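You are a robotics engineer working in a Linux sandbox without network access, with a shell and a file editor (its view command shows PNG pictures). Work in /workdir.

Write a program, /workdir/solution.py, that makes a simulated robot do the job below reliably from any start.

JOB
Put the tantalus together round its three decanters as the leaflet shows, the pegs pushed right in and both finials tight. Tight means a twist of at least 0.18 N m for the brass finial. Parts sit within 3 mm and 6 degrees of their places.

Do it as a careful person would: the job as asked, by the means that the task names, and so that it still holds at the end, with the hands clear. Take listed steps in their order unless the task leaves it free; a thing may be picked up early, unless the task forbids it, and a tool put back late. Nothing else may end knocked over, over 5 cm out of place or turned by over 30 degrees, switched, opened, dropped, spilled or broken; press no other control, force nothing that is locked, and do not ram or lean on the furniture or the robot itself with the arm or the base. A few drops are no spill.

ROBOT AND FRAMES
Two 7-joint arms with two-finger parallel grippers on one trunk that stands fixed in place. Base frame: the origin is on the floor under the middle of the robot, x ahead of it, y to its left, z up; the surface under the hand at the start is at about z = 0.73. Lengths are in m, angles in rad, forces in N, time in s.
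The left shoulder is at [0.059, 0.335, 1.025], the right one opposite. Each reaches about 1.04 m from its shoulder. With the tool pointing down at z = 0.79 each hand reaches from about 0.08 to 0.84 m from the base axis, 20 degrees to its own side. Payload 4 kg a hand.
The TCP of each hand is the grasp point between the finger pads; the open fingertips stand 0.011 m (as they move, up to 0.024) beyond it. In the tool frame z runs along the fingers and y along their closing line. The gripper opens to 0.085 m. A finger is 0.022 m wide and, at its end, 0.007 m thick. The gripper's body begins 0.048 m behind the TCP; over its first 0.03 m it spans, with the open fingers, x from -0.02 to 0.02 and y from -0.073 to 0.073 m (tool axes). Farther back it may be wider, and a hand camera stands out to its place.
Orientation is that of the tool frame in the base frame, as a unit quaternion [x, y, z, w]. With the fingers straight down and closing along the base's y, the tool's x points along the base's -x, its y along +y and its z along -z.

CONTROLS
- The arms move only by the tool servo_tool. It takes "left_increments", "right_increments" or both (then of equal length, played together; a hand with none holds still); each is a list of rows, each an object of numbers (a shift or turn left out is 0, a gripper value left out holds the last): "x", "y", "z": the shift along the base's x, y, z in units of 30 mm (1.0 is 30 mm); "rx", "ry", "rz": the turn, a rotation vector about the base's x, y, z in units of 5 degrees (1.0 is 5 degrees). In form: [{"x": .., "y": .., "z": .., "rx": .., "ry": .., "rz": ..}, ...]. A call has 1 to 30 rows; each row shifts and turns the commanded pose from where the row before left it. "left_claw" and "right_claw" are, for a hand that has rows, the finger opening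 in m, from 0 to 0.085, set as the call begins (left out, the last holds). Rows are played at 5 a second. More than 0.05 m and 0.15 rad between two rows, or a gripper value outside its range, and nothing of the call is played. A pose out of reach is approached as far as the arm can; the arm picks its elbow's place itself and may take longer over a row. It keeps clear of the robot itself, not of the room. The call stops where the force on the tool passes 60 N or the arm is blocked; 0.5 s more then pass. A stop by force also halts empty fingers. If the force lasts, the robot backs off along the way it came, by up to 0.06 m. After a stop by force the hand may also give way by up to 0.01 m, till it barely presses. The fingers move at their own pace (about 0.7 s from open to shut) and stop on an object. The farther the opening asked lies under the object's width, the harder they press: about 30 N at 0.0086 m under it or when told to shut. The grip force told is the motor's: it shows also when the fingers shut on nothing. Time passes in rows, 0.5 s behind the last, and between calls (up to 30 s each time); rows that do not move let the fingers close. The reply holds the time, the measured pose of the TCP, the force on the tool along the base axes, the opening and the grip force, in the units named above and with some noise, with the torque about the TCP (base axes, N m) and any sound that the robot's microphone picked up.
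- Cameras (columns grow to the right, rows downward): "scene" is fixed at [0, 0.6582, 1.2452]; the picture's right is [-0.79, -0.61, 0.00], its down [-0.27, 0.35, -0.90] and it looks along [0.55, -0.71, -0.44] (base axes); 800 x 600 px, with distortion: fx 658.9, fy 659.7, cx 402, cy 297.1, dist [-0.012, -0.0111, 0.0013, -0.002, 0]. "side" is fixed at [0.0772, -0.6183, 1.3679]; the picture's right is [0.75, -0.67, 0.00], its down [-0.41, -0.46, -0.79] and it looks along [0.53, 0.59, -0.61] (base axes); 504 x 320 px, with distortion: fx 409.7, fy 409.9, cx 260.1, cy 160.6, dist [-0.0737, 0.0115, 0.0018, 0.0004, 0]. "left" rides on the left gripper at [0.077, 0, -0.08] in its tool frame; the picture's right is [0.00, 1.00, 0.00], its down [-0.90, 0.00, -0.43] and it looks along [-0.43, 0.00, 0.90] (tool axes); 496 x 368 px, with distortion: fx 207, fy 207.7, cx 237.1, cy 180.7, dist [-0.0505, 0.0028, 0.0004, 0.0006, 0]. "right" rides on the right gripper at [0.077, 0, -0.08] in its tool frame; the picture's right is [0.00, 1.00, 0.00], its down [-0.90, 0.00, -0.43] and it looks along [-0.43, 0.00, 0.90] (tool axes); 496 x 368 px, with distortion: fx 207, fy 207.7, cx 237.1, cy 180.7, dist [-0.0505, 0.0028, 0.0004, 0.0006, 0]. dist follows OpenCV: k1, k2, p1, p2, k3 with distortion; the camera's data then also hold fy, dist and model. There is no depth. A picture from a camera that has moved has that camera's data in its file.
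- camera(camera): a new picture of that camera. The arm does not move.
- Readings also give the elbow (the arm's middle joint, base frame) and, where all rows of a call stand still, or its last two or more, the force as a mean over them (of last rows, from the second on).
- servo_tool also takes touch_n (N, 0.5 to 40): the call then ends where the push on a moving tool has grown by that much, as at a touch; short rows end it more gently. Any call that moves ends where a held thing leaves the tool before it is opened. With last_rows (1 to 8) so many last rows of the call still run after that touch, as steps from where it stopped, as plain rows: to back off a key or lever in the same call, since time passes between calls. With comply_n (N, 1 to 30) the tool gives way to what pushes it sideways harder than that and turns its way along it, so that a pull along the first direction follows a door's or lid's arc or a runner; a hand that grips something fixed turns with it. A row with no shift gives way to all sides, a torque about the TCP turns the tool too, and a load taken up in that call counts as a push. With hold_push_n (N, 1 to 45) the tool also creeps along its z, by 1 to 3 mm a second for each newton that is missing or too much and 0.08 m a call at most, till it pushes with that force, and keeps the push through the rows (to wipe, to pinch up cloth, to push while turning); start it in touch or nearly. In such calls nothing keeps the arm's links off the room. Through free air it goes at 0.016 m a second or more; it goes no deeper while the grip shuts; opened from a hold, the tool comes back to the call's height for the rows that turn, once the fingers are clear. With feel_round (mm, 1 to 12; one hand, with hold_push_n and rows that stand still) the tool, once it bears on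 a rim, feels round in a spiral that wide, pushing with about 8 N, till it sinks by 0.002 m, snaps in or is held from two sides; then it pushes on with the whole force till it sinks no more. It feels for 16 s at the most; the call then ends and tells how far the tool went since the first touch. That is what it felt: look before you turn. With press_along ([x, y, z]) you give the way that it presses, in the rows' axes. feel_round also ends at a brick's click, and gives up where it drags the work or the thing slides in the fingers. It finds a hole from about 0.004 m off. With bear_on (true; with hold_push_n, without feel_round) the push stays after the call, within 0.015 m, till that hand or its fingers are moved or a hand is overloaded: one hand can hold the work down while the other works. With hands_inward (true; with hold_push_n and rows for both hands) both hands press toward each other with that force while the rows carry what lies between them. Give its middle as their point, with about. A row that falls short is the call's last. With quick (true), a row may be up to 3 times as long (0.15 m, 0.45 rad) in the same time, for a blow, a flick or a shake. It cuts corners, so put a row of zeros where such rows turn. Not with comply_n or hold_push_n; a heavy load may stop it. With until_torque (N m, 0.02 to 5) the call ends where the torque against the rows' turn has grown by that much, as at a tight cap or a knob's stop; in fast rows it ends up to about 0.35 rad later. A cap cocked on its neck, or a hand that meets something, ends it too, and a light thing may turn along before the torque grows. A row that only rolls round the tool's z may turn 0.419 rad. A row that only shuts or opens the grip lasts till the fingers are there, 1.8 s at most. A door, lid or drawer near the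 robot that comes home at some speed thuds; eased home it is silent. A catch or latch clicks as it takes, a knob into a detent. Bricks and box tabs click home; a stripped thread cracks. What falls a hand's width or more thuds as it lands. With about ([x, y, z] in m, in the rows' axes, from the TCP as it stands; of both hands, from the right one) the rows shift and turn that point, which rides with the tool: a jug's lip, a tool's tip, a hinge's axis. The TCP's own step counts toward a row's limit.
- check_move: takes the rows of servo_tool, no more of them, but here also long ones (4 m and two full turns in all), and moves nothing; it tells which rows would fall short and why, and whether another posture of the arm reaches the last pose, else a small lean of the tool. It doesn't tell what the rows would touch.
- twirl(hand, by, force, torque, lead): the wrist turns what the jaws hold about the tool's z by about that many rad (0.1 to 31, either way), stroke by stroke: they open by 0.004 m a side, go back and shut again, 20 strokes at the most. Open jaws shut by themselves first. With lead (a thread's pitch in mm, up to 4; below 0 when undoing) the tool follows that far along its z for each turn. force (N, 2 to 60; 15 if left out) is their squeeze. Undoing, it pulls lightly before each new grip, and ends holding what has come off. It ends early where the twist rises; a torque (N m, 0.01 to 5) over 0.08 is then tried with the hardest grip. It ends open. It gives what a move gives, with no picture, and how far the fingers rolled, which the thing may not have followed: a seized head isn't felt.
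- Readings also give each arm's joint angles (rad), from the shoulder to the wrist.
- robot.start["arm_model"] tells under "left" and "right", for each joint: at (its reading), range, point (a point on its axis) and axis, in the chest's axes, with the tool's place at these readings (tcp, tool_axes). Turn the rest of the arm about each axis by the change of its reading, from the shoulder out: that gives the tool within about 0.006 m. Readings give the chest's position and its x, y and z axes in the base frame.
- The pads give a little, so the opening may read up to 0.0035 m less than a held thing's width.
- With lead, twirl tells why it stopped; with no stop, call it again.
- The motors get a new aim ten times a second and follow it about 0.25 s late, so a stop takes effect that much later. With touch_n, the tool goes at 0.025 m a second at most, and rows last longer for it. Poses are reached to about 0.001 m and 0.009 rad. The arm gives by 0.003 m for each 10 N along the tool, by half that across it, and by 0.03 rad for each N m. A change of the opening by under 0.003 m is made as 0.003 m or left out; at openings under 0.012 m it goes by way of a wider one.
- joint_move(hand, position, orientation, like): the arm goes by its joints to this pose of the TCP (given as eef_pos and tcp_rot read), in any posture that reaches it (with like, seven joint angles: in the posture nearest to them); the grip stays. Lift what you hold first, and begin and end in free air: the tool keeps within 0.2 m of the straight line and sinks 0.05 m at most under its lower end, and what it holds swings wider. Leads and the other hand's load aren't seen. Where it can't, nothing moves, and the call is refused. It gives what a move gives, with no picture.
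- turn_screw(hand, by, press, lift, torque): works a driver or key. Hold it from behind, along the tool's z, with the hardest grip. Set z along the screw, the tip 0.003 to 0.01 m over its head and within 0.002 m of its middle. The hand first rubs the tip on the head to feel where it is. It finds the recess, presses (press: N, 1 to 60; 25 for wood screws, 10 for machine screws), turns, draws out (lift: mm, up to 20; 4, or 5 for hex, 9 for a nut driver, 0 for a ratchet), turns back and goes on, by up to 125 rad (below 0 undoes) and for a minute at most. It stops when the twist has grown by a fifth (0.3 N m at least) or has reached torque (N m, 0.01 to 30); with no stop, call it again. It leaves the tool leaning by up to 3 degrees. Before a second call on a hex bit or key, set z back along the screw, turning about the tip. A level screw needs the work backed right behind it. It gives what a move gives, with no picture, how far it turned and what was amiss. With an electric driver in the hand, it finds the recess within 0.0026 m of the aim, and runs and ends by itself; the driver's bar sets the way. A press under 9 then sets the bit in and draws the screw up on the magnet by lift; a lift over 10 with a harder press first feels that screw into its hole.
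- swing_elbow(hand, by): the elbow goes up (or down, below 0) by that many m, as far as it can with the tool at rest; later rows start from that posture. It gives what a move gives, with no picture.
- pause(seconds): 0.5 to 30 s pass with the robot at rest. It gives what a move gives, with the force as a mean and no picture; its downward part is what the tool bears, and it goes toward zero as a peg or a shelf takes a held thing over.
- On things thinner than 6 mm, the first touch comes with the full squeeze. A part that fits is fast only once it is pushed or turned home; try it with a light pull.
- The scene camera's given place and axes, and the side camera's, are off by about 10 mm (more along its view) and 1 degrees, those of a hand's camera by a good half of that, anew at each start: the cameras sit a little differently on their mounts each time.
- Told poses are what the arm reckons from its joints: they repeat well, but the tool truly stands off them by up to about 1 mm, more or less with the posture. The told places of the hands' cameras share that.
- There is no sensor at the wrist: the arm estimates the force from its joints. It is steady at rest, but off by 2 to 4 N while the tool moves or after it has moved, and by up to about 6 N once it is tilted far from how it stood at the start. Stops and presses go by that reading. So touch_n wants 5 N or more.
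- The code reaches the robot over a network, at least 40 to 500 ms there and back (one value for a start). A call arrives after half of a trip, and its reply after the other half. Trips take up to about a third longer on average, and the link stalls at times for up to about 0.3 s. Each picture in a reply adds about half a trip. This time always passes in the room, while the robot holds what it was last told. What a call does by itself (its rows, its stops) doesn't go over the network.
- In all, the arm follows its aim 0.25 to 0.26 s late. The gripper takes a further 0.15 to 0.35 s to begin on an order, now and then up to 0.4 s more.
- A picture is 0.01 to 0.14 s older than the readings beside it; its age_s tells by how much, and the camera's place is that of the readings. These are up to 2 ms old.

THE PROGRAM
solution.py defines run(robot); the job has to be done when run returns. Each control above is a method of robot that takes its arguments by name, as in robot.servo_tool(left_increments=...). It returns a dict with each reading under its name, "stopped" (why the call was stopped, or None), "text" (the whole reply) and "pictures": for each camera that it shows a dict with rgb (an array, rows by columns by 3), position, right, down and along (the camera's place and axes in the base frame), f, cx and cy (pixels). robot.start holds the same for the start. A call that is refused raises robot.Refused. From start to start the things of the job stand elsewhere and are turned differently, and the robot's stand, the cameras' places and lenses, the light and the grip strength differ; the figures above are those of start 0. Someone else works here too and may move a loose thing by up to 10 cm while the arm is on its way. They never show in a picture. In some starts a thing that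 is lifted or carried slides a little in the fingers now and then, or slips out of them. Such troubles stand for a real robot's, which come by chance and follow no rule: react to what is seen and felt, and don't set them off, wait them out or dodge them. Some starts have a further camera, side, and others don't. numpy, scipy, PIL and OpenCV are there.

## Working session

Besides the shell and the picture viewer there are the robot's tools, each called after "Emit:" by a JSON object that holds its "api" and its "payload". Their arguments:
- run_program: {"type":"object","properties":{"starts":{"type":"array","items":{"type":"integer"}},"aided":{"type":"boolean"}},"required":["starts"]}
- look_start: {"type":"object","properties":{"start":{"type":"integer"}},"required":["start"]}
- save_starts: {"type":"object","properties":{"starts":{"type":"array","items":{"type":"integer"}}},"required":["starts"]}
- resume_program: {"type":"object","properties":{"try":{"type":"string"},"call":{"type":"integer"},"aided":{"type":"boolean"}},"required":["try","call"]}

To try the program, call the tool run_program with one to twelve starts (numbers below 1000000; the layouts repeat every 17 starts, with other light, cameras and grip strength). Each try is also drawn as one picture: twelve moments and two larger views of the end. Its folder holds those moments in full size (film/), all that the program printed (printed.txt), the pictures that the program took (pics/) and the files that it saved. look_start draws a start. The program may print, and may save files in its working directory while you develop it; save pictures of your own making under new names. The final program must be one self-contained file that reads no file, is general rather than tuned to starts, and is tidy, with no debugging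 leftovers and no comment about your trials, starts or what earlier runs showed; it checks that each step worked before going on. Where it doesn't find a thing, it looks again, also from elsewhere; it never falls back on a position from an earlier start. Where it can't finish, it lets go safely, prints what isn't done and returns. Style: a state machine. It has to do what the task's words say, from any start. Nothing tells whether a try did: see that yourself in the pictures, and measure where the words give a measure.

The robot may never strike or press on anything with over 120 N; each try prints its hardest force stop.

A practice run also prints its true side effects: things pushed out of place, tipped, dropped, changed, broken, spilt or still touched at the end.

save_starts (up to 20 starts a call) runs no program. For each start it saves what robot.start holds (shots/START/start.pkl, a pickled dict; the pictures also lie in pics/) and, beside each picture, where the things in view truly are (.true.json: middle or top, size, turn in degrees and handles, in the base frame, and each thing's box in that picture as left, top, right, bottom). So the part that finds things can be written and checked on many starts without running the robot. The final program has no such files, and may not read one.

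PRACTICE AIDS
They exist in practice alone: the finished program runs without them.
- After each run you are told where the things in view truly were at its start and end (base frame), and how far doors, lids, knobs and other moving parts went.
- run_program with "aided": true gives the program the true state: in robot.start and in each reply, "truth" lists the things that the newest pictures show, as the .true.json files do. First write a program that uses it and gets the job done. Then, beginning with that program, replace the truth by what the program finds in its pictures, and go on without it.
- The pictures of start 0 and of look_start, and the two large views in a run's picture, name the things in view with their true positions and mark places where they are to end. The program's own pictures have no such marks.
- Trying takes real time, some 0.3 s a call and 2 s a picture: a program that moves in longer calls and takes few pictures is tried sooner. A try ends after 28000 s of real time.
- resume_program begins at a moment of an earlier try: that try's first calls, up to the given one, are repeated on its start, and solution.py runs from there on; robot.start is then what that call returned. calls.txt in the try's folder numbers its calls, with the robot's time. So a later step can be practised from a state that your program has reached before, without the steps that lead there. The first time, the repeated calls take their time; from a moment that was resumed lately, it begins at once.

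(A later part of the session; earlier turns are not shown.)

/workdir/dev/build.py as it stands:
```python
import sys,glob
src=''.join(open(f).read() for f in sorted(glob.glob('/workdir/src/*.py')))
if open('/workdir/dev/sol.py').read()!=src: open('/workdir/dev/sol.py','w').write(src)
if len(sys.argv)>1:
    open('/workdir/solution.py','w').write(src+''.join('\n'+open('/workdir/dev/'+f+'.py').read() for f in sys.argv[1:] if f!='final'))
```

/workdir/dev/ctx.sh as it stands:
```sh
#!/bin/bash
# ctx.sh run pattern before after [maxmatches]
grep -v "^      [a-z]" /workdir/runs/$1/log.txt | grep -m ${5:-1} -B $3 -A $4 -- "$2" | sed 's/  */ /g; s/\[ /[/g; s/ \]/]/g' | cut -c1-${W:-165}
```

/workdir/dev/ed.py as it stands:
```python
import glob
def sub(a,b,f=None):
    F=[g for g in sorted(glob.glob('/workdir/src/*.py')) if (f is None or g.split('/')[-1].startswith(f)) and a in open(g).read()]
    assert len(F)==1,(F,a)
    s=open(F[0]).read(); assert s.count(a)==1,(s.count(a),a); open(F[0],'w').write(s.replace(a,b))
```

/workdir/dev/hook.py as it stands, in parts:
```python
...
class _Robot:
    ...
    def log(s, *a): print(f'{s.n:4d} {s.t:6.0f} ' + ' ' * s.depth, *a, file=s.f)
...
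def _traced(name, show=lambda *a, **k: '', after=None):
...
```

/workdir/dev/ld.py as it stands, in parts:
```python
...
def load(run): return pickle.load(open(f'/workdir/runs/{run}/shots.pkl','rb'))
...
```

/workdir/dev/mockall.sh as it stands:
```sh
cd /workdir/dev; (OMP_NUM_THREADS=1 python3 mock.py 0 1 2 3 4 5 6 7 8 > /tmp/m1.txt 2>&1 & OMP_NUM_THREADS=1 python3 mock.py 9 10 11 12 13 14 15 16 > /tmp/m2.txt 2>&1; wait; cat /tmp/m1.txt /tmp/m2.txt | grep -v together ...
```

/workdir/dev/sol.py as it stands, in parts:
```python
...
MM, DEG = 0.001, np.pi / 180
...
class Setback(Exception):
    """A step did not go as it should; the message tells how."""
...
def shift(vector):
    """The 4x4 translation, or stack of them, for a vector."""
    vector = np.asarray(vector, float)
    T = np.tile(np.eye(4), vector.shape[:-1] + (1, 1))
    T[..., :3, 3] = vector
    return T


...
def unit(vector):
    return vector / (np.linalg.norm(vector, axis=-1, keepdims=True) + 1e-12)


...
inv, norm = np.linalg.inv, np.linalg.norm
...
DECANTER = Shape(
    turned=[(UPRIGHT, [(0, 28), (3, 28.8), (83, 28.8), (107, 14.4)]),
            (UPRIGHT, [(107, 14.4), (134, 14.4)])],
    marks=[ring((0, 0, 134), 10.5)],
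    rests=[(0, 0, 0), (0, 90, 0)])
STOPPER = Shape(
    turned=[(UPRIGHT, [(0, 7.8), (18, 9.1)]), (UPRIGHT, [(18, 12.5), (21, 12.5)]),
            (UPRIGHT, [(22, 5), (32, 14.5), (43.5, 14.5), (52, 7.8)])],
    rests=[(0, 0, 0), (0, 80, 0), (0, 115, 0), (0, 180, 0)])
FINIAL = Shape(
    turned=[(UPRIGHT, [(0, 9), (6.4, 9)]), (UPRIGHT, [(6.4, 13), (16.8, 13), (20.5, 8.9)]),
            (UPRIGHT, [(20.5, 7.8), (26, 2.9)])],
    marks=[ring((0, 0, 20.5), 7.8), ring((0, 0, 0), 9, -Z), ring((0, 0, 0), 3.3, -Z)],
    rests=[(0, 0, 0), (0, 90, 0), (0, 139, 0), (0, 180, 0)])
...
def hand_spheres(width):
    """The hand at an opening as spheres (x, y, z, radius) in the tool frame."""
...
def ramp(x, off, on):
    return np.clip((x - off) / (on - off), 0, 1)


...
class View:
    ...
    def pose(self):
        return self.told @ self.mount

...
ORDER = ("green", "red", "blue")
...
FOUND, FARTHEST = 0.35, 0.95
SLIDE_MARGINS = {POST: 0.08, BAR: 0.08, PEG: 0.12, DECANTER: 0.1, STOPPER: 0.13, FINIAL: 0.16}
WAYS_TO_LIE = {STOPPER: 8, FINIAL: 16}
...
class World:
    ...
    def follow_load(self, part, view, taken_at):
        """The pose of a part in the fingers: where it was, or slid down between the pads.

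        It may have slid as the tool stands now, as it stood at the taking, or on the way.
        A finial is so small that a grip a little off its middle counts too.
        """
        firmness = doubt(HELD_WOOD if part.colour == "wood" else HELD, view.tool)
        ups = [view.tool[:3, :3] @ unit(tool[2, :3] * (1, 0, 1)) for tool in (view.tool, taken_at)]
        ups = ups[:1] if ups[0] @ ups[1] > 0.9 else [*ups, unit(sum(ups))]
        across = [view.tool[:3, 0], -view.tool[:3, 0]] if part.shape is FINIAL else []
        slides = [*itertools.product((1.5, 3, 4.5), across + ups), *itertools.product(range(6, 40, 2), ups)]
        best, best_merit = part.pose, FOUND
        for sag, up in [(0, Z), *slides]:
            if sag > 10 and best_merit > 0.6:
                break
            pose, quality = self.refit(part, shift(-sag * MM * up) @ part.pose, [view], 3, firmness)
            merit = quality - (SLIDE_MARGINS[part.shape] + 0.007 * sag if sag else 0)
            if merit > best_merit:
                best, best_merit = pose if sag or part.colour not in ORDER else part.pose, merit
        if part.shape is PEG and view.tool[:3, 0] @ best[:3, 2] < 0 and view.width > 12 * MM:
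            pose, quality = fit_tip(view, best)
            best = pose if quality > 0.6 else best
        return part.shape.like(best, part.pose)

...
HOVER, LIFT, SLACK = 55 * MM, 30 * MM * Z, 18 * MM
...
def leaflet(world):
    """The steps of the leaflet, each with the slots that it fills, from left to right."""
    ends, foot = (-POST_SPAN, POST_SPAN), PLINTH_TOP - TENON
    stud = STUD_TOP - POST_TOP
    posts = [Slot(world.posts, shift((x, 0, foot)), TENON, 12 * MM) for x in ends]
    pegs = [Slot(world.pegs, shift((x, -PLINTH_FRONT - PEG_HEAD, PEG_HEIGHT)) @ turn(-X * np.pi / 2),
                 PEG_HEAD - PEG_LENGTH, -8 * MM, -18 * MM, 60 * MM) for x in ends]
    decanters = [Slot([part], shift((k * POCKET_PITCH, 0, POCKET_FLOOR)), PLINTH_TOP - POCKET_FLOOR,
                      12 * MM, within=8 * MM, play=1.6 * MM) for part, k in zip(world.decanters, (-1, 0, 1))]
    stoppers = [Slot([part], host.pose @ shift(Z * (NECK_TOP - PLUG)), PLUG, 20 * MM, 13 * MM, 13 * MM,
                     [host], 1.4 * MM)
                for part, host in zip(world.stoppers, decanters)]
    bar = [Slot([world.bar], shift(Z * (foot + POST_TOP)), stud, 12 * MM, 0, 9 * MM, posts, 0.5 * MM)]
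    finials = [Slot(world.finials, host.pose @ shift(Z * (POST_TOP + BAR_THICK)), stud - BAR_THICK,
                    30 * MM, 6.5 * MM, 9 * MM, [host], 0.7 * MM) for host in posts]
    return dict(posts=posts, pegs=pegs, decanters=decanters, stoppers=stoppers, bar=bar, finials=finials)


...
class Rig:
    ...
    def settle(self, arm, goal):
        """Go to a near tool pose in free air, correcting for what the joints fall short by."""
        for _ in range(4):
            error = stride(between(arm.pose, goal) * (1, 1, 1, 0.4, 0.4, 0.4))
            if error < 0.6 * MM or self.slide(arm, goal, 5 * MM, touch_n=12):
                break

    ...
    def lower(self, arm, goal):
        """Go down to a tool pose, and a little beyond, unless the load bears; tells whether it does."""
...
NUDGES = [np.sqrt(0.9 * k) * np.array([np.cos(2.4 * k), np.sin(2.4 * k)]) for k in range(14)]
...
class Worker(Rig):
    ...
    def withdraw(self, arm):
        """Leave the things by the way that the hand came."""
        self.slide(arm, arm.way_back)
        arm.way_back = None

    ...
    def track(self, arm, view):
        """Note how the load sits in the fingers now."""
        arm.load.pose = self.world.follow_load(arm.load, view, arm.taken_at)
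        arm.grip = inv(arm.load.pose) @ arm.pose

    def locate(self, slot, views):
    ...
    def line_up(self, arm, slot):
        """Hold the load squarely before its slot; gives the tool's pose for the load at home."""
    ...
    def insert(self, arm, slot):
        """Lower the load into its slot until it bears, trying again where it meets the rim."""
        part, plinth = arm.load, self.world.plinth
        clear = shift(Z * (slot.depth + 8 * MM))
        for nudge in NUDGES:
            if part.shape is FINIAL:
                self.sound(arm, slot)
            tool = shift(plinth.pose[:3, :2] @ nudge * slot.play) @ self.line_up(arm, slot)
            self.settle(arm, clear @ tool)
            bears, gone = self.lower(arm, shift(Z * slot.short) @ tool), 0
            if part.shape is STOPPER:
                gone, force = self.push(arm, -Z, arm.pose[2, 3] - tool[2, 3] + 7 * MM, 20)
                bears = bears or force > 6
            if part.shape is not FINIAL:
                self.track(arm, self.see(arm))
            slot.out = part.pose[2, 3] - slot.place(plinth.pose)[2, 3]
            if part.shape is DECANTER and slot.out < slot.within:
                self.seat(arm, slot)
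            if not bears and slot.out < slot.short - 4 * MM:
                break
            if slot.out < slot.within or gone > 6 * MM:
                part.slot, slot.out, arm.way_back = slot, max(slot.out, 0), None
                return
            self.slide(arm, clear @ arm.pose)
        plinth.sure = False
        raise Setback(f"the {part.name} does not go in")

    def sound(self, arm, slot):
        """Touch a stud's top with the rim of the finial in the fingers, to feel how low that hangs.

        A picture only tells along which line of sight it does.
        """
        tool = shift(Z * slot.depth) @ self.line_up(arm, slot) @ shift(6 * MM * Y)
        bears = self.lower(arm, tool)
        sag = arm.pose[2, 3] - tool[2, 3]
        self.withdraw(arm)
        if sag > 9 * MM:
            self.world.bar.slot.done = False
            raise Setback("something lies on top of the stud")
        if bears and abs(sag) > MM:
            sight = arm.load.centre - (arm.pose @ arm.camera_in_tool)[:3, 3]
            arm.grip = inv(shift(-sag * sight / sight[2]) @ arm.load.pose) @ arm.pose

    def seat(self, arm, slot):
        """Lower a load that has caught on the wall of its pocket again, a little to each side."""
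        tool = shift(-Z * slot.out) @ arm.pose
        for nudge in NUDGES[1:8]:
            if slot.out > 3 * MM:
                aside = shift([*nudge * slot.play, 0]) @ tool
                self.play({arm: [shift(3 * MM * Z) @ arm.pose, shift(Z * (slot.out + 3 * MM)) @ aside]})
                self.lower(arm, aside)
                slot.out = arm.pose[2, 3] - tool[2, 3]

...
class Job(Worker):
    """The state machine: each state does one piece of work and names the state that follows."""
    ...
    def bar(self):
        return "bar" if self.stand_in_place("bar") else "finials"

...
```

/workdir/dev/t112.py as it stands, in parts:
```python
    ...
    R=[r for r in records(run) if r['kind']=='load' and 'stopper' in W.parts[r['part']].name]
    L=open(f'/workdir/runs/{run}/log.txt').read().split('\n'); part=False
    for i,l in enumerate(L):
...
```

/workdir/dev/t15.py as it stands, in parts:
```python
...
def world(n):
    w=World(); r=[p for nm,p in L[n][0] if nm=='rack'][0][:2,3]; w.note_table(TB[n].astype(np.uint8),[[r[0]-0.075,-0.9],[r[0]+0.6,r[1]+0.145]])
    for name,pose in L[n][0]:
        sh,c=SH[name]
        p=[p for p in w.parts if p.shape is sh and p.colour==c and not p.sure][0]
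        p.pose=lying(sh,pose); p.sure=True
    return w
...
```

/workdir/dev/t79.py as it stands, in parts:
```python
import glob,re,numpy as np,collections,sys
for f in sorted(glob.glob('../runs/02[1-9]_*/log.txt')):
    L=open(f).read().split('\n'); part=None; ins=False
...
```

```bash
cd /workdir/dev && cat > e3.py <<'E'
from ed import sub
sub('''        """Note how the load sits in the fingers now."""
        arm.load.pose = self.world.follow_load(arm.load, view, arm.taken_at)
        arm.grip = inv(arm.load.pose) @ arm.pose
''','''        """Note how the load sits in the fingers now; a stopper doesn't show against its decanter."""
        if arm.load.shape is not STOPPER:
            arm.load.pose = self.world.follow_load(arm.load, view, arm.taken_at)
            arm.grip = inv(arm.load.pose) @ arm.pose
''')
sub("DECANTER: 0.1, STOPPER: 0.13, FINIAL: 0.16}","DECANTER: 0.1, FINIAL: 0.16}")
sub("pose if sag or part.colour not in ORDER else part.pose, merit","pose if sag or part.shape is not DECANTER else part.pose, merit")
sub('''            if part.shape is FINIAL:
                self.sound(arm, slot)
''','''            if part.shape in (STOPPER, FINIAL):
                self.sound(arm, slot)
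''')
sub('''        """Touch a stud's top with the rim of the finial in the fingers, to feel how low that hangs.

        A picture only tells along which line of sight it does.
        """
        tool = shift(Z * slot.depth) @ self.line_up(arm, slot) @ shift(6 * MM * Y)
        bears = self.lower(arm, tool)
        sag = arm.pose[2, 3] - tool[2, 3]
        self.withdraw(arm)
        if sag > 9 * MM:
            self.world.bar.slot.done = False
            raise Setback("something lies on top of the stud")
        if bears and abs(sag) > MM:
            sight = arm.load.centre - (arm.pose @ arm.camera_in_tool)[:3, 3]
            arm.grip = inv(shift(-sag * sight / sight[2]) @ arm.load.pose) @ arm.pose
''','''        """Touch the top of a neck or of a stud with the edge of the load, to feel how low that hangs.

        A neck may stand a little high. A picture of a finial only tells on which line of sight it is.
        """
        part, tool = arm.load, shift(Z * slot.depth) @ self.line_up(arm, slot) @ shift(7 * MM * Y)
        bears = self.lower(arm, tool)
        sag, way = arm.pose[2, 3] - tool[2, 3], Z
        self.withdraw(arm)
        if not bears:
            raise Setback(f"the {part.name} does not hang where it seems to")
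        if part.shape is STOPPER:
            sag -= np.clip(sag, 0, 2 * MM)
        elif sag > 9 * MM:
            self.world.bar.slot.done = False
            raise Setback("something lies on top of the stud")
        elif abs(sag) > MM:
            way = part.centre - (arm.pose @ arm.camera_in_tool)[:3, 3]
        arm.grip = inv(shift(-sag * way / way[2]) @ part.pose) @ arm.pose
''')
sub('''        for nudge in NUDGES[1:8]:
            if slot.out > 3 * MM:
                aside = shift([*nudge * slot.play, 0]) @ tool
''','''        for nudge in NUDGES[1:]:
            if slot.out > 3 * MM:
                aside = shift([*nudge * slot.play / 2, 0]) @ tool
''')
sub("PLUG, 20 * MM, 13 * MM, 13 * MM,","PLUG, 20 * MM, 13 * MM, 14.5 * MM,")
sub("rests=[(0, 0, 0), (0, 80, 0), (0, 115, 0), (0, 180, 0)])","rests=[(0, 0, 0), (0, 86, 0), (0, 115, 0), (0, 180, 0)])")
E
python3 e3.py; cat ../src/d_paths.py | sed -n 1,125p; grep -n "take .*stopper" ../runs/02[4-9]*/log.txt ../runs/03[56]*/log.txt | awk '{print}' | sed 's/..\/runs\///; s/\/log.txt//; s/  */ /g' | python3 -c "
import sys,re
for l in sys.stdin:
    v=[float(x) for x in re.findall(r'-?\d+\.',l)]
    if max(abs(v[3]),abs(v[4]))>31 or max(abs(v[9]),abs(v[10]))>31 or l.strip().endswith('stop'): print(l.strip()[:150])
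"
```

```text
# ---------------------------------------------------------------- reach and paths

SHOULDERS = {hand: np.array([0.06, 0.335 * OUTWARD[hand], 1.025]) for hand in HANDS}
UPPER_ARM, FOREARM, WRIST = 0.4208, 0.3143, 0.3095
BERTH = 20 * MM


def reach(hand, tools):
    """For tool poses: the span from shoulder to wrist, and the forearm's direction with the elbow up."""
    span = tools[..., :3, 3] - WRIST * tools[..., :3, 2] - SHOULDERS[hand]
    length, along = norm(span, axis=-1, keepdims=True), unit(span)
    up = unit(Z - along * along[..., 2:])
    cos = np.clip((FOREARM ** 2 + length ** 2 - UPPER_ARM ** 2) / (2 * FOREARM * length), -1, 1)
    return span, along * cos - up * np.sqrt(1 - cos ** 2)


def posture(hand, tools):
    """For tool poses: the wrist's distance and bearing from the shoulder, its bend and twist."""
    span, forearm = reach(hand, tools)
    x, y, z = np.einsum("...ij,...i->j...", tools[..., :3, :3], forearm)
    return (norm(span, axis=-1), np.arctan2(span[..., 1], span[..., 0]),
            np.arccos(z.clip(-1, 1)), np.arctan2(-y, -x) % (2 * np.pi))


def skeleton(hand, tools):
    """For each tool pose, points along the arm from its shoulder to the hand's body."""
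    span, forearm = reach(hand, tools)
    joints = [0 * span, span - FOREARM * forearm, span, span + 0.6 * WRIST * tools[..., :3, 2]]
    return SHOULDERS[hand] + np.concatenate(
        [np.linspace(a, b, 10, axis=-2) for a, b in zip(joints, joints[1:])], -2)


def to_poses(states):
    """Tool poses for states: a place, a lean about two axes and a heading."""
    lean = states[..., 3:] * (1, 1, 0)
    return shift(states[..., :3]) @ turn(states[..., 5:] * Z) @ turn(lean) @ DOWN


def wound(angle, near):
    """An angle with the whole turns added that bring it nearest to another."""
    return angle + 2 * np.pi * np.round((near - angle) / (2 * np.pi))


def to_states(hand, tools, twist=None):
    """The states of tool poses, with the heading wound as the wrist is, or would be."""
    up = -tools[..., :3, 2]
    lean = unit(np.cross(Z, up)) * np.arccos(up[..., 2:].clip(-1, 1))
    level = turn(-lean) @ tools @ DOWN
    _, bearing, _, likely = posture(hand, tools)
    heading = wound(np.arctan2(level[..., 1, 0], level[..., 0, 0]),
                    bearing + (likely if twist is None else twist))
    lean = np.einsum("...ij,...i->...j", level[..., :3, :3], lean)
    return np.concatenate([tools[..., :3, 3], lean[..., :2], heading[..., None]], -1)


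def leeway(hand, states):
    """How well the arm reaches states: 1 is with ease, below 0 not at all."""
    length, bearing, bend, twist = posture(hand, to_poses(states))
    twist = wound(twist, states[..., 5] - bearing)
    return np.minimum(1, np.min([(0.728 - length) / 0.06, (length - 0.248) / 0.07,
                                 (1.98 - bend) / 0.2, (bend - 0.25) / 0.45,
                                 (168 * DEG - abs(twist - np.pi)) / (20 * DEG)], axis=0))


def headroom(spheres, tools):
    """For each tool pose, how far the spheres that it carries stay over the table."""
    return (tools[..., 2, :3] @ spheres[:, :3].T - spheres[:, 3]).min(-1) + tools[..., 2, 3] - TABLE


def gaps(spheres, tools, obstacles):
    """For each tool pose the least gap, up to BERTH, between its spheres and the obstacles."""
    centres = apply(tools, spheres[:, :3]).reshape(-1, 3)
    radii = np.tile(spheres[:, 3], len(centres) // len(spheres))
    least = np.full(len(centres), BERTH)
    lows, highs = centres.T - radii - BERTH, centres.T + radii + BERTH
    for part in obstacles:
        skin = apply(part.pose, part.shape.skin)
        near = np.flatnonzero((lows[1] < skin[:, 1].max()) & (highs[1] > skin[:, 1].min())
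                              & (lows[0] < skin[:, 0].max()) & (highs[0] > skin[:, 0].min())
                              & (lows[2] < skin[:, 2].max()))
        if len(near):
            gap = part.shape.distance(apply(inv(part.pose), centres[near])) - radii[near]
            least[near] = np.minimum(least[near], gap)
    return least.reshape(*tools.shape[:-2], len(spheres)).min(-1)


def effort(hand, tools, ways, spheres, obstacles, least_gap=2.5 * MM):
    """The cost of tool poses from which the tool is also to go by each of some shifts.

    It grows where the arm is stretched or the room is tight, and is endless where it can't be done.
    """
    ways = [np.broadcast_to(way, tools.shape[:-2] + (3,)) for way in ways]
    states = to_states(hand, tools)
    ease = np.min([leeway(hand, states + np.concatenate([way, 0 * way], -1))
                   for way in (0 * ways[0], *ways)], axis=0)
    gap = np.where((ease > 0) & (headroom(spheres, tools) > 1.5 * MM), BERTH, -1)
    for way in (0 * ways[0], *ways, *(way / 2 for way in ways)):
        fine = gap > least_gap
        if fine.any():
            gap[fine] = np.minimum(gap[fine], gaps(spheres, shift(way[fine]) @ tools[fine], obstacles))
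    return np.where(gap > least_gap, 1.5 * (1 - ease) ** 2 + 2 * (1 - gap / BERTH) ** 4, np.inf)


def waypoints(hand, start, goal):
    """States that a path between two states may go by."""
    places = [grid((0.3, 0.42, 0.54), np.arange(-0.45, 0.46, 0.15), (0.9, 1.0, 1.1))]
    for end in (start, goal, (start + goal) / 2):
        inward = unit((SHOULDERS[hand] - end[:3]) * (1, 1, 0))
        offsets = grid((0, 0.08, 0.18), (0, 0.03, 0.07, 0.12, 0.18, 0.25))
        places.append(end[:3] + offsets @ [inward, Z])
        places.append(end[:3] - np.outer((0.04, 0.1), to_poses(end)[:3, 2]))
    turns = [start[3:], goal[3:], start[3:] * Z, goal[3:] * Z, (start[3:] + goal[3:]) / 2]
    turns = np.array(turns)[np.unique(np.round(np.array(turns) * 8), axis=0, return_index=True)[1]]
    return np.array([np.r_[place, way] for place in np.vstack(places) for way in turns])


def find_path(hand, start, goal, spheres, obstacles, bounds=None):
    """The states at the corners of a quick, clear path between two states, or None.

    The path gives things a wide berth, except in the lanes that lead from and to its ends.
    It has its corners within the bounds, which are the least and the greatest x and y.
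    """
    ends = np.array([start, goal])
024_start19:424: 722 1162 take green stopper right [ 451. -254. 778. -0. 15. 75.] -> [ 656. -432. 778. 0. 15. 75.] stop
024_start22:196: 361 605 take blue stopper right [476. 32. 778. 0. 0. 300.] -> [ 625. -360. 778. 0. 0. 300.] stop
024_start22:209: 387 646 take green stopper right [543. 39. 778. 0. 0. 315.] -> [ 625. -450. 778. 0. 0. 315.] stop
024_start26:141: 214 400 take red stopper right [442. 173. 778. 0. 0. 285.] -> [ 550. -330. 778. 0. 0. 285.] stop
024_start26:167: 249 456 take green stopper left [415. 90. 778. 0. 0. 195.] -> [ 370. -255. 778. 0. 0. 195.] stop
024_start26:180: 275 500 take red stopper left [445. 100. 751. 0. 60. 270.] -> [ 475. -258. 757. 0. -40. 270.] stop
024_start28:212: 334 690 take red stopper right [ 466. -163. 778. 0. -0. 135.] -> [ 580. -450. 778. 0. 0. 135.] stop
024_start29:148: 250 425 take red stopper right [394. -1. 778. 0. 0. 285.] -> [ 550. -360. 778. 0. 0. 285.] stop
024_start31:227: 358 623 take red stopper right [439. 176. 778. 0. 0. 255.] -> [ 595. -210. 778. 0. 0. 255.] stop
025_start19:257: 429 700 take green stopper left [ 451. -254. 778. 0. 15. 75.] -> [536. 122. 778. 0. 15. 75.] stop
025_start19:593: 926 1487 take green stopper left [497. 59. 757. 0. -25. 53.] -> [579. -81. 912. -0. 60. 184.]
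025_start26:165: 280 488 take red stopper right [443. 174. 778. 0. 0. 285.] -> [ 535. -330. 778. 0. 0. 285.] stop
025_start26:249: 403 695 take green stopper right [415. 91. 778. 0. 0. 285.] -> [ 550. -300. 778. 0. 0. 285.] stop
025_start26:590: 917 1547 take red stopper left [478. 66. 754. 0. -45. 0.] -> [ 400. -240. 754. 0. 55. 180.] stop
025_start26:603: 945 1600 take red stopper right [ 423. -240. 755. -0. -50. 179.] -> [547. 13. 917. 0. 30. 166.]
025_start34:149: 246 456 take red stopper right [434. 129. 778. -0. -0. 300.] -> [ 535. -405. 778. 0. 0. 300.] stop
025_start35:205: 406 698 take red stopper right [563. 9. 778. 0. -15. 360.] -> [ 564. -342. 778. 0. -15. 285.] stop
025_start35:282: 513 877 take green stopper right [ 463. -196. 778. 0. 0. 315.] -> [ 520. -405. 778. 0. 0. 315.] stop
025_start36:214: 345 662 take green stopper right [ 453. -254. 778. 0. -15. 240.] -> [ 656. -433. 778. 0. -15. 240.] stop
025_start39:150: 266 449 take blue stopper right [475. 32. 778. 0. -0. 300.] -> [ 595. -390. 778. 0. 0. 300.] stop
025_start39:163: 290 487 take green stopper right [542. 40. 778. 0. 0. 300.] -> [ 640. -510. 778. 0. 0. 300.] stop
026_start35:109: 177 333 take red stopper right [566. 9. 778. 0. 0. 255.] -> [ 550. -360. 778. 0. 0. 255.] stop
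026_start35:236: 380 681 take green stopper right [ 462. -196. 778. 0. 0. 195.] -> [ 670. -330. 778. 0. 0. 195.] stop
026_start42:206: 341 574 take red stopper right [528. 75. 778. 0. -0. 315.] -> [ 565. -360. 778. 0. 0. 315.] stop
026_start42:224: 383 642 take green stopper right [408. -7. 756. 0. -40. 339.] -> [ 652. -373. 772. 0. 75. 255.] stop
026_start43:172: 292 578 take red stopper right [443. 174. 778. 0. 0. 285.] -> [ 550. -330. 778. 0. 0. 285.] stop
026_start43:184: 322 629 take green stopper right [416. 91. 778. 0. 0. 285.] -> [ 670. -255. 778. 0. 0. 285.] stop
026_start44:143: 240 401 take red stopper right [452. 82. 778. 0. -0. 240.] -> [ 535. -330. 778. 0. -0. 240.] stop
026_start44:221: 350 574 take green stopper right [ 482. -133. 778. -0. -0. 330.] -> [ 640. -315. 778. 0. 0. 330.] stop
026_start45:220: 363 583 take red stopper right [ 466. -163. 778. -0. -0. 135.] -> [ 610. -495. 778. 0. 0. 135.] stop
026_start46:206: 354 554 take red stopper right [394. -0. 778. 0. 0. 285.] -> [ 640. -360. 778. 0. 0. 285.] stop
026_start47:135: 239 382 take blue stopper right [524. 141. 778. 0. 0. 330.] -> [ 565. -285. 778. 0. 0. 330.] stop
026_start47:147: 265 420 take green stopper right [528. -63. 778. 0. 0. 315.] -> [ 610. -360. 778. 0. 0. 315.] stop
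027_start42:194: 340 520 take red stopper right [528. 76. 778. 0. 0. 315.] -> [ 550. -375. 778. 0. 0. 315.] stop
027_start42:212: 382 585 take green stopper right [408. -8. 756. 0. -40. 339.] -> [ 622. -388. 772. 0. 75. 255.] stop
027_start43:215: 387 674 take red stopper right [444. 173. 778. 0. 0. 285.] -> [ 565. -330. 778. 0. 0. 285.] stop
027_start48:150: 251 487 take red stopper right [439. 177. 778. 0. -0. 255.] -> [ 640. -210. 778. 0. 0. 255.] stop
027_start50:133: 225 383 take blue stopper right [448. 24. 778. 0. 0. 315.] -> [ 610. -360. 778. 0. 0. 315.] stop
027_start51:151: 264 432 take red stopper right [436. 128. 778. -0. 15. 300.] -> [ 461. -257. 778. 0. 15. 300.] stop
027_start52:131: 223 421 take red stopper right [566. 8. 778. 0. 0. 255.] -> [ 640. -360. 778. 0. 0. 255.] stop
027_start52:219: 353 665 take green stopper right [ 464. -196. 778. 0. -0. 195.] -> [ 655. -450. 778. 0. 0. 195.] stop
027_start53:234: 371 608 take green stopper right [ 452. -251. 778. -0. 15. 60.] -> [ 446. -418. 778. -0. 15. 60.] stop
028_start56:229: 379 582 take blue stopper right [476. 32. 778. 0. 0. 300.] -> [ 670. -540. 778. 0. 0. 300.] stop
028_start56:241: 404 619 take green stopper right [542. 39. 778. 0. 0. 300.] -> [ 505. -420. 778. 0. 0. 300.] stop
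028_start57:135: 220 412 take green stopper right [566. 28. 778. 0. 0. 300.] -> [ 595. -360. 778. 0. 0. 300.] stop
028_start59:145: 237 409 take red stopper right [528. 75. 778. 0. 0. 315.] -> [ 565. -375. 778. 0. 0. 315.] stop
028_start59:165: 280 484 take green stopper left [407. -8. 756. 0. -40. -21.] -> [ 463. -398. 772. 0. 75. 150.] stop
028_start60:166: 267 455 take red stopper right [442. 174. 778. 0. 0. 285.] -> [ 550. -330. 778. 0. 0. 285.] stop
028_start60:180: 292 496 take green stopper left [415. 90. 778. 0. 0. 90.] -> [ 370. -255. 778. 0. 0. 90.] stop
028_start61:146: 244 379 take red stopper right [451. 83. 778. 0. -0. 240.] -> [ 535. -315. 778. 0. -0. 240.] stop
028_start61:226: 352 544 take green stopper right [ 480. -133. 778. 0. 0. 330.] -> [ 625. -315. 778. 0. 0. 330.] stop
028_start62:218: 359 551 take red stopper right [ 466. -163. 778. 0. 0. 135.] -> [ 655. -540. 778. 0. 0. 135.] stop
029_start60:174: 304 516 take red stopper right [442. 172. 778. 0. 0. 285.] -> [ 565. -330. 778. 0. 0. 285.] stop
029_start60:203: 352 585 take red stopper left [440. 124. 778. 0. 0. 225.] -> [ 370. -240. 778. 0. 0. 210.] stop
029_start60:217: 384 636 take green stopper right [415. 91. 778. 0. 0. 285.] -> [ 565. -330. 778. 0. 0. 285.] stop
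029_start63:181: 304 474 take red stopper right [394. -0. 778. 0. 0. 285.] -> [ 550. -360. 778. 0. 0. 285.] stop
029_start64:133: 220 333 take blue stopper right [524. 141. 778. 0. 0. 330.] -> [ 565. -285. 778. 0. 0. 330.] stop
029_start64:145: 243 368 take green stopper right [528. -63. 778. 0. 0. 315.] -> [ 580. -375. 778. 0. 0. 315.] stop
029_start65:150: 255 455 take red stopper right [439. 178. 778. 0. -0. 240.] -> [ 550. -405. 778. 0. -0. 240.] stop
029_start67:137: 228 466 take blue stopper right [448. 25. 778. 0. 0. 315.] -> [ 595. -375. 778. 0. 0. 315.] stop
035_start103:115: 180 308 take red stopper right [566. 10. 778. 0. 0. 255.] -> [ 550. -360. 778. 0. 0. 255.] stop
035_start103:219: 377 624 take green stopper right [ 463. -192. 778. 0. -15. 270.] -> [ 715. -537. 778. -0. -15. 270.] stop
035_start107:171: 305 610 take blue stopper right [475. 31. 778. 0. 0. 300.] -> [ 610. -345. 778. 0. 0. 300.] stop
035_start107:184: 332 662 take green stopper right [542. 39. 778. 0. -0. 315.] -> [ 655. -510. 778. 0. 0. 300.] stop
035_start115:154: 248 467 take blue stopper right [522. 143. 778. 0. 0. 330.] -> [ 565. -285. 778. 0. 0. 330.] stop
035_start115:167: 271 507 take green stopper right [529. -62. 778. 0. 0. 330.] -> [ 655. -270. 778. 0. 0. 330.] stop
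035_start115:567: 897 1538 take green stopper right [ 646. -356. 755. -0. -4. 302.] -> [594. 81. 905. 0. -90. 374.]
035_start115:629: 966 1670 take blue stopper left [ 653. -237. 753. 0. 56. 179.] -> [604. -55. 917. 0. -30. 254.]
036_start68:156: 268 482 take red stopper right [436. 128. 778. 0. 15. 300.] -> [ 461. -257. 778. 0. 15. 300.] stop
036_start69:141: 250 487 take red stopper right [566. 9. 778. 0. 0. 255.] -> [ 550. -360. 778. 0. 0. 255.] stop
036_start69:172: 291 571 take red stopper right [556. 77. 780. -0. 80. 165.] -> [ 568. -342. 755. 0. -20. 225.] stop
036_start69:286: 493 966 take green stopper right [ 463. -196. 778. 0. 0. 195.] -> [ 715. -465. 778. 0. 0. 195.] stop
036_start69:492: 805 1570 take red stopper right [ 534. -381. 755. 0. -50. 46.] -> [623. -73. 917. 0. 30. 123.]
036_start81:159: 263 537 take blue stopper right [523. 141. 778. 0. 0. 315.] -> [ 565. -285. 778. 0. 0. 315.] stop
```

```bash
cd /workdir/dev && grep -n "def ramp" -A4 ../src/*.py && cat > e3.py <<'E'
from ed import sub
sub('''    """The cost, by hand, hold and spin, of taking or leaving a part that comes or goes by a way."""
''','''    """The cost, by hand, hold and spin, of taking or leaving a part that comes or goes by a way.

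    It is higher with the camera low down, from where a round part's distance is hard to tell.
    """
''')
sub('''                                               hand_spheres(opening), obstacles, least_gap)
    return costs
''','''                                               hand_spheres(opening), obstacles, least_gap)
    return costs + 2 * shape.round * ramp(tools[..., 2, :3] @ TOWARD_CAMERA, 0.5, 0.2)
''')
sub('''HOVER, LIFT, SLACK = 55 * MM, 30 * MM * Z, 18 * MM
''','''HOVER, LIFT, SLACK = 55 * MM, 30 * MM * Z, 18 * MM
TOWARD_CAMERA = unit(np.array([77, 0, -150]))
''')
E
python3 e3.py; cd ..; python3 dev/build.py; time bash dev/mockall.sh | grep -v "{}$"
```

```text
../src/b_vision.py:16:def ramp(x, off, on):
../src/b_vision.py-17-    return np.clip((x - off) / (on - off), 0, 1)
../src/b_vision.py-18-
../src/b_vision.py-19-
../src/b_vision.py-20-def colour_maps(light, clipped):
real	4m32.397s
user	8m1.542s
sys	0m17.646s
```

```bash
cd /workdir/dev && cat > inject.py <<'E'
_traced('sound', after=lambda s, r, arm, slot: f'grip {inv(arm.grip)[:3, 3] / MM}'); _traced('seat', after=lambda s, r, arm, slot: f'out {slot.out / MM:.1f}')
_N = int(os.getcwd().split('start')[-1]); _COUNT = Counter()
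_take, _set_claw = Job.take, Job.set_claw
def _inj_take(self, arm, part, leg):
    self._taking = part if part.shape is STOPPER and leg.stop is None and _N != 69 else None
    try: return _take(self, arm, part, leg)
    finally: self._taking = None
def _inj_claw(self, arm, opening):
    part = getattr(self, '_taking', None)
    if part and opening == 0:
        _COUNT['f'] += 1
        by = arm.pose[:3, :3] @ {1: (0, 0, -7), 2: (4 * (-1) ** _N, 0, 0), 3: (0, 0, 4)}.get(_COUNT['f'], (0, 0, 0)) * MM
        self.robot.log('INJECT stopper', by / MM)
        self.settle(arm, shift(by) @ arm.pose); part.pose = shift(by) @ part.pose
    return _set_claw(self, arm, opening)
Job.take, Job.set_claw = _inj_take, _inj_claw
E
cd ..; python3 dev/build.py hook inject; cp -r src backup/src_037
```

```text
(no output)
```

Emit:
{"api": "run_program", "payload": {"starts": [69,109,52,70], "aided": true}}

```text
start 69: the program ran to its end; ended at 3810 s after 1780 calls; force stops 0; side effects: none; picture: runs/037_start69/film.png
truly, at the start (base frame, m): tantalus plinth middle [0.691, -0.058, 0.747], turned -99.0 degrees; green decanter middle [0.796, 0.202, 0.797], turned 63.0 degrees; green stopper middle [0.463, -0.196, 0.756], turned -20.0 degrees; red decanter middle [0.578, 0.232, 0.797], turned 134.0 degrees; red stopper middle [0.566, 0.009, 0.756], turned -45.0 degrees; blue decanter middle [0.697, 0.248, 0.797], turned 11.0 degrees; blue stopper middle [0.484, 0.259, 0.756], turned -13.0 degrees; locking bar middle [0.81, -0.019, 0.759], turned 90.0 degrees; end post middle [0.678, -0.25, 0.753], turned 90.0 degrees; brass peg middle [0.535, -0.032, 0.746], turned 90.0 degrees; end post middle [0.617, -0.358, 0.753], turned 113.0 degrees; brass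 peg middle [0.535, -0.088, 0.746], turned 90.0 degrees; brass finial middle [0.579, -0.149, 0.743], turned -124.0 degrees; brass finial middle [0.482, -0.31, 0.743], turned -9.0 degrees
truly, at the end (base frame, m): tantalus plinth middle [0.625, -0.08, 0.747], turned -84.0 degrees; green decanter middle [0.619, -0.01, 0.817], turned -47.0 degrees; green stopper middle [0.619, -0.01, 0.893], turned -16.0 degrees; red decanter middle [0.624, -0.081, 0.817], turned 110.0 degrees; red stopper middle [0.624, -0.081, 0.893], turned -29.0 degrees; blue decanter middle [0.632, -0.153, 0.817], turned 17.0 degrees; blue stopper middle [0.632, -0.153, 0.893], turned 178.0 degrees; locking bar middle [0.626, -0.08, 0.952], turned 96.0 degrees; end post middle [0.613, 0.047, 0.842], turned 95.0 degrees; brass peg middle [0.593, 0.045, 0.749], turned 95.0 degrees; end post middle [0.638, -0.207, 0.843], turned 95.0 degrees; brass peg middle [0.618, -0.209, 0.749], turned 95.0 degrees; brass finial middle [0.638, -0.207, 0.95], turned -22.0 degrees; brass finial middle [0.613, 0.047, 0.95], turned -21.0 degrees
move_plinth: the finial slipped out of the fingers
move_plinth: the hands don't get at the peg
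move_plinth: the hands don't get at the peg
move_plinth: the hands don't get at the peg
move_plinth: the hands don't get at the peg
move_plinth: the hands don't get at the peg
stoppers: the blue stopper is not where it was
stoppers: the fingers did not get the blue stopper
stoppers: the fingers did not get the blue stopper
The tantalus is together.
time 3810 calls 1780 cpu 229 mem 238

start 109: the program ran to its end; ended at 4296 s after 2418 calls; force stops 0; side effects: tan finial on the floor; picture: runs/037_start109/film.png
truly, at the start (base frame, m): tantalus plinth middle [0.555, -0.056, 0.747], turned -94.0 degrees; green decanter middle [0.751, 0.206, 0.797], turned 124.0 degrees; green stopper middle [0.368, 0.274, 0.756], turned 73.0 degrees; red decanter middle [0.505, 0.198, 0.797], turned 118.0 degrees; red stopper middle [0.363, 0.183, 0.756], turned 148.0 degrees; blue decanter middle [0.626, 0.182, 0.797], turned 88.0 degrees; blue stopper middle [0.439, 0.28, 0.756], turned -56.0 degrees; locking bar middle [0.701, -0.029, 0.759], turned -101.0 degrees; end post middle [0.592, -0.263, 0.753], turned 88.0 degrees; brass peg middle [0.435, -0.032, 0.746], turned 90.0 degrees; end post middle [0.566, -0.371, 0.753], turned 65.0 degrees; brass peg middle [0.435, -0.088, 0.746], turned 90.0 degrees; brass finial middle [0.418, -0.154, 0.743], turned 12.0 degrees; brass finial middle [0.431, -0.325, 0.743], turned 161.0 degrees; tantalus leaflet middle [0.897, -0.063, 0.863], turned -89.0 degrees
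truly, at the end (base frame, m): tantalus plinth middle [0.537, -0.086, 0.747], turned -90.0 degrees; green decanter middle [0.537, -0.015, 0.817], turned 125.0 degrees; green stopper middle [0.537, -0.015, 0.893], turned 68.0 degrees; red decanter middle [0.536, -0.087, 0.817], turned 118.0 degrees; red stopper middle [0.536, -0.087, 0.893], turned 149.0 degrees; blue decanter middle [0.538, -0.157, 0.817], turned 86.0 degrees; blue stopper middle [0.538, -0.157, 0.893], turned -89.0 degrees; locking bar middle [0.537, -0.086, 0.952], turned 90.0 degrees; end post middle [0.538, 0.042, 0.842], turned 90.0 degrees; brass peg middle [0.518, 0.042, 0.749], turned 90.0 degrees; end post middle [0.537, -0.214, 0.842], turned 90.0 degrees; brass peg middle [0.517, -0.214, 0.749], turned 90.0 degrees; brass finial middle [0.466, -0.058, 0.013], turned -8.0 degrees; brass finial middle [0.431, -0.325, 0.743], turned 161.0 degrees; top end middle [0.553, 0.715, 0.752], turned -90.0 degrees
stoppers: the blue stopper does not hang where it seems to
finials: the finial slipped out of the fingers
survey: not found: finial
survey: not found: finial
survey: not found: finial
survey: not found: finial
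survey: not found: finial
survey: not found: finial
survey: not found: finial
survey: not found: finial
survey: not found: finial
survey: not found: finial
survey: not found: finial
survey: not found: finial
Not done: 2 of the finials
time 4296 calls 2418 cpu 319 mem 228

start 52: the program ran to its end; ended at 3396 s after 1685 calls; force stops 0; side effects: none; picture: runs/037_start52/film.png
truly, at the start (base frame, m): tantalus plinth middle [0.691, -0.058, 0.747], turned -99.0 degrees; green decanter middle [0.796, 0.203, 0.797], turned 63.0 degrees; green stopper middle [0.463, -0.196, 0.756], turned -20.0 degrees; red decanter middle [0.578, 0.232, 0.797], turned 134.0 degrees; red stopper middle [0.566, 0.009, 0.756], turned -45.0 degrees; blue decanter middle [0.697, 0.248, 0.797], turned 11.0 degrees; blue stopper middle [0.484, 0.259, 0.756], turned -13.0 degrees; locking bar middle [0.81, -0.019, 0.759], turned 90.0 degrees; end post middle [0.678, -0.249, 0.753], turned 90.0 degrees; brass peg middle [0.535, -0.032, 0.746], turned 90.0 degrees; end post middle [0.617, -0.358, 0.753], turned 113.0 degrees; brass peg middle [0.535, -0.088, 0.746], turned 90.0 degrees; brass finial middle [0.579, -0.148, 0.743], turned -124.0 degrees; brass finial middle [0.483, -0.31, 0.743], turned -9.0 degrees
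truly, at the end (base frame, m): tantalus plinth middle [0.617, -0.075, 0.747], turned -91.0 degrees; green decanter middle [0.619, -0.005, 0.817], turned 62.0 degrees; green stopper middle [0.619, -0.005, 0.893], turned -23.0 degrees; red decanter middle [0.618, -0.076, 0.817], turned 118.0 degrees; red stopper middle [0.618, -0.076, 0.893], turned -15.0 degrees; blue decanter middle [0.617, -0.148, 0.817], turned 8.0 degrees; blue stopper middle [0.617, -0.147, 0.894], turned -24.0 degrees; locking bar middle [0.618, -0.075, 0.952], turned 89.0 degrees; end post middle [0.62, 0.052, 0.842], turned 88.0 degrees; brass peg middle [0.594, -0.203, 0.749], turned -92.0 degrees; end post middle [0.614, -0.203, 0.842], turned 88.0 degrees; brass peg middle [0.6, 0.053, 0.749], turned 88.0 degrees; brass finial middle [0.614, -0.203, 0.95], turned -141.0 degrees; brass finial middle [0.62, 0.052, 0.95], turned -42.0 degrees
move_plinth: the hands don't get at the peg
move_plinth: the hands don't get at the peg
pegs: the peg is not seen in its place
stoppers: the red stopper does not hang where it seems to
The tantalus is together.
time 3396 calls 1685 cpu 182 mem 226

start 70: the program ran to its end; ended at 2498 s after 1426 calls; force stops 0; side effects: none; picture: runs/037_start70/film.png
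truly, at the start (base frame, m): tantalus plinth middle [0.565, -0.16, 0.747], turned -89.0 degrees; green decanter middle [0.818, 0.119, 0.797], turned -86.0 degrees; green stopper middle [0.451, -0.256, 0.756], turned 5.0 degrees; red decanter middle [0.507, 0.079, 0.797], turned 80.0 degrees; red stopper middle [0.395, -0.078, 0.756], turned 0.0 degrees; blue decanter middle [0.659, 0.125, 0.797], turned -114.0 degrees; blue stopper middle [0.595, 0.051, 0.756], turned -176.0 degrees; locking bar middle [0.698, -0.117, 0.759], turned 77.0 degrees; end post middle [0.512, -0.355, 0.753], turned 89.0 degrees; brass peg middle [0.435, -0.132, 0.746], turned 90.0 degrees; end post middle [0.527, -0.461, 0.753], turned 110.0 degrees; brass peg middle [0.435, -0.188, 0.746], turned 90.0 degrees; brass finial middle [0.398, -0.266, 0.743], turned -107.0 degrees; brass finial middle [0.359, -0.398, 0.743], turned 140.0 degrees; tantalus leaflet middle [0.886, -0.242, 0.863], turned -83.0 degrees
truly, at the end (base frame, m): tantalus plinth middle [0.584, -0.162, 0.747], turned -100.0 degrees; green decanter middle [0.596, -0.091, 0.817], turned -36.0 degrees; green stopper middle [0.596, -0.091, 0.893], turned -2.0 degrees; red decanter middle [0.585, -0.161, 0.817], turned 85.0 degrees; red stopper middle [0.585, -0.161, 0.893], turned 6.0 degrees; blue decanter middle [0.57, -0.233, 0.817], turned -109.0 degrees; blue stopper middle [0.57, -0.233, 0.893], turned 178.0 degrees; locking bar middle [0.584, -0.161, 0.952], turned 80.0 degrees; end post middle [0.606, -0.036, 0.842], turned 79.0 degrees; brass peg middle [0.587, -0.032, 0.749], turned 79.0 degrees; end post middle [0.561, -0.287, 0.843], turned 79.0 degrees; brass peg middle [0.541, -0.284, 0.749], turned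 79.0 degrees; brass finial middle [0.606, -0.036, 0.95], turned -121.0 degrees; brass finial middle [0.561, -0.287, 0.95], turned 152.0 degrees; top end middle [0.553, 0.615, 0.752], turned -90.0 degrees
posts: the post is not where it was
stoppers: the blue stopper does not hang where it seems to
The tantalus is together.
time 2498 calls 1426 cpu 131 mem 221
```

```bash
cd /workdir/dev && W=190 bash ctx.sh 037_start109 "SETBACK the finial slipped" 14 6; echo; W=190 bash ctx.sh 037_start69 "SETBACK the finial slipped" 10 40 | cut -c1-170
```

```text
1287 2148 measure 
1287 2148 host post ok x1 d [0.7 0.8 0. -0. -0. 0.1] err [-0.2 1. 0.5] tilt 0/0 yaw 89.9/90.0
1287 2148 host post ok x1 d [1. -0.7 0. 0. 0. 0.] err [0.2 -0.6 0.5] tilt 0/0 yaw 89.8/90.0
1287 2148 fit bar q 0.56 x1 d [-0.4 -0.3 -0.6 0.2 0.4 0.1] err [0.2 -0.1 -0.6] tilt 0/0 yaw -90.1/90.0
1287 2148 -> out -0.6
1287 2148 BAR cpu 141
1287 2148 FINIALS cpu 141
1289 2152 go r [430 -470 1050 0 0 280] n2 4s twist 298/300 bend 1.33 q [-0.522, 0.225, -0.197, 1.592, 0.045, 1.328, 2.061]
1290 2152 take finial left [418. -154. 757. 0. 0. 90.] -> [538. 43. 963. 0. -0. 90.] 
1292 2158 go l [419 -154 812 0 0 90] n2 5s twist 143/143 bend 1.05 q [0.934, 0.913, 0.009, 1.192, -0.01, 1.038, 0.651]
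1293 2158 fit finial q 0.89 x1 d [-0.3 0.3 0. 0. 0. -0.] err [-0.1 -0.1 0.] tilt 0/0
1299 2167 fit finial q 0.85 x2 d [0.1 -0.2 0. 0. 0. -0.] err [0.1 -0.2 0.] tilt 0/0
1302 2173 -> w 25.1 F [1.6 1.7 0.5]
1304 2176 STOPPED stopped in row 7 (left hand): the held thing left the tool; the commanded pose is now the measured one
1304 2176 SETBACK the finial slipped out of the fingers
1304 2176 RECOVER cpu 142
1305 2178 SOUND thud
1307 2182 go l [430 470 1050 0 0 80] n2 4s twist 55/60 bend 1.32 q [-0.152, 0.215, 0.276, 1.609, -0.066, 1.326, 2.182]
1307 2182 REVIEW cpu 142
1307 2182 SEEK cpu 142
1307 2182 look_round 

 183 389 -> out -1.1
 183 389 MAKE_ROOM cpu 61
 183 389 POSTS cpu 63
 183 389 MOVE_PLINTH cpu 63
 184 389 take finial right [579. -149. 757. 0. 0. 315.] -> [550. -360. 757. 0. 0. 315.] stop
 185 395 SWING right [0.18, 0.95, -0.63, 2.21, 2.3, 1.43, 0.43] -> [0.46, 0.83, -0.22, 2.22, 2.3, 1.18, 0.2] elbow [0.34, -0.196, 1.309] None
 187 399 go r [580 -149 812 0 0 315] n2 4s twist 267/295 bend 0.91 q [-0.061, 0.958, -0.77, 1.408, 0.712, 1.068, 1.513]
 188 399 fit finial q 0.92 x1 d [0.4 0.3 0. 0. 0. 0.] err [0.9 0.4 0.] tilt 0/0
 194 410 fit finial q 0.81 x2 d [0. 0. 0. 0. 0. 0.] err [1. 0.4 0.] tilt 0/0
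 200 421 STOPPED stopped in row 5 (right hand): the held thing left the tool; the commanded pose is now the measured one
 200 421 SETBACK the finial slipped out of the fingers
 200 421 RECOVER cpu 65
 203 429 SWING right [-0.06, 0.99, -0.74, 1.43, 0.73, 1.01, 1.5] -> [0.15, 0.87, -0.32, 1.44, 0.31, 0.88, 1.79] elbow [0.379, -0.286, 1.296] None
 205 434 go r [429 -471 1050 0 0 280] n2 4s twist 298/300 bend 1.33 q [-0.552, 0.229, -0.229, 1.592, 0.047, 1.33, 2.061]
 205 434 REVIEW cpu 65
 205 434 SEEK cpu 65
 205 434 look_round 
 207 438 go r [580 -148 910 0 0 330] n2 4s twist 298/310 bend 1.14 q [0.101, 0.728, -0.436, 1.309, 0.311, 1.169, 2.058]
 211 448 go r [580 -148 909 0 0 120] n3 10s twist 114/101 bend 1.14 q [0.569, 0.705, 0.436, 1.333, -0.311, 1.171, -1.148]
 214 451 go r [579 -148 910 0 0 150] n2 3s twist 140/130 bend 1.14 q [0.503, 0.688, 0.305, 1.335, -0.211, 1.15, -0.698]
 217 458 go r [579 -149 910 0 0 300] n3 7s twist 271/280 bend 1.13 q [0.152, 0.707, -0.328, 1.319, 0.229, 1.148, 1.592]
 218 458 -> 4 views
 218 458 look_round 
 220 463 go r [557 -171 822 0 0 330] n2 5s twist 295/312 bend 0.88 q [0.054, 0.794, -0.433, 1.52, 0.384, 0.92, 2.007]
 224 473 go r [558 -172 823 0 0 120] n3 10s twist 125/102 bend 0.87 q [0.628, 0.785, 0.552, 1.553, -0.478, 0.942, -0.967]
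 226 476 SWING right [0.63, 0.78, 0.55, 1.55, -0.48, 0.94, -0.97] -> [0.46, 0.74, 0.26, 1.55, -0.22, 0.88, -1.17] elbow [0.319, -0.209, 1.334] None
 228 480 go r [557 -206 815 -25 0 180] n2 4s twist 187/206 bend 0.82 q [-0.274, 0.803, -0.424, 1.656, -0.197, 0.719, 0.119]
 231 486 go r [558 -171 823 0 0 300] n3 6s twist 256/281 bend 0.88 q [-0.068, 0.855, -0.672, 1.515, 0.604, 0.99, 1.318]
 232 486 -> 4 views
 232 486 SEEK cpu 69
 232 486 MAKE_ROOM cpu 69
 232 486 POSTS cpu 70
 232 486 MOVE_PLINTH cpu 70
 233 486 take red stopper right [567. 9. 778. 0. 0. 255.] -> [550. -360. 778. 0. 0. 255.] stop
 234 494 SWING right [-0.07, 0.86, -0.67, 1.52, 0.6, 0.99, 1.32] -> [0.13, 0.77, -0.31, 1.52, 0.28, 0.9, 1.57] elbow [0.349, -0.298, 1.329] None
 236 497 go r [567 10 833 0 0 255] n2 3s twist 218/221 bend 1.11 q [0.539, 0.908, -0.105, 1.136, 0.091, 1.103, 0.668]
 237 497 fit red stopper q 0.48 x1 d [-0.2 -1. 0. 0. 0. 0.] err [0.5 -1.1 0.] tilt 0/0
 243 508 fit red stopper q 0.50 x2 d [0.1 0.1 0. 0. 0. 0.] err [0.5 -1. 0.] tilt 0/0
 249 519 -> w 28.8 F [-0.2 -2. -1.7]
 251 525 go r [550 -360 808 0 0 255] n3 5s twist 253/258 bend 0.76 q [-0.147, 0.716, -0.129, 1.667, 0.117, 0.768, 1.276]
 251 525 put_down 
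 256 532 lower F [-0.3 -1. -0.9]
 259 538 -> [-0.3 0.4 0.1 0. -0.1 -0.] F [-0.1 -1.9 1.]
 262 542 fit red stopper q 0.85 x1 d [0.3 0.2 0. 0. 0. -0.] err [0. -0.4 0.] tilt 0/0
 262 542 MOVE_PLINTH cpu 72
 262 542 SETBACK the hands don't get at the peg
 262 542 RECOVER cpu 74
 266 552 go r [430 -470 1050 0 0 280] n2 4s twist 298/300 bend 1.33 q [-0.557, 0.229, -0.237, 1.592, 0.051, 1.328, 2.056]
 266 552 REVIEW cpu 74
 266 552 SEEK cpu 74
 266 552 look_round 
```

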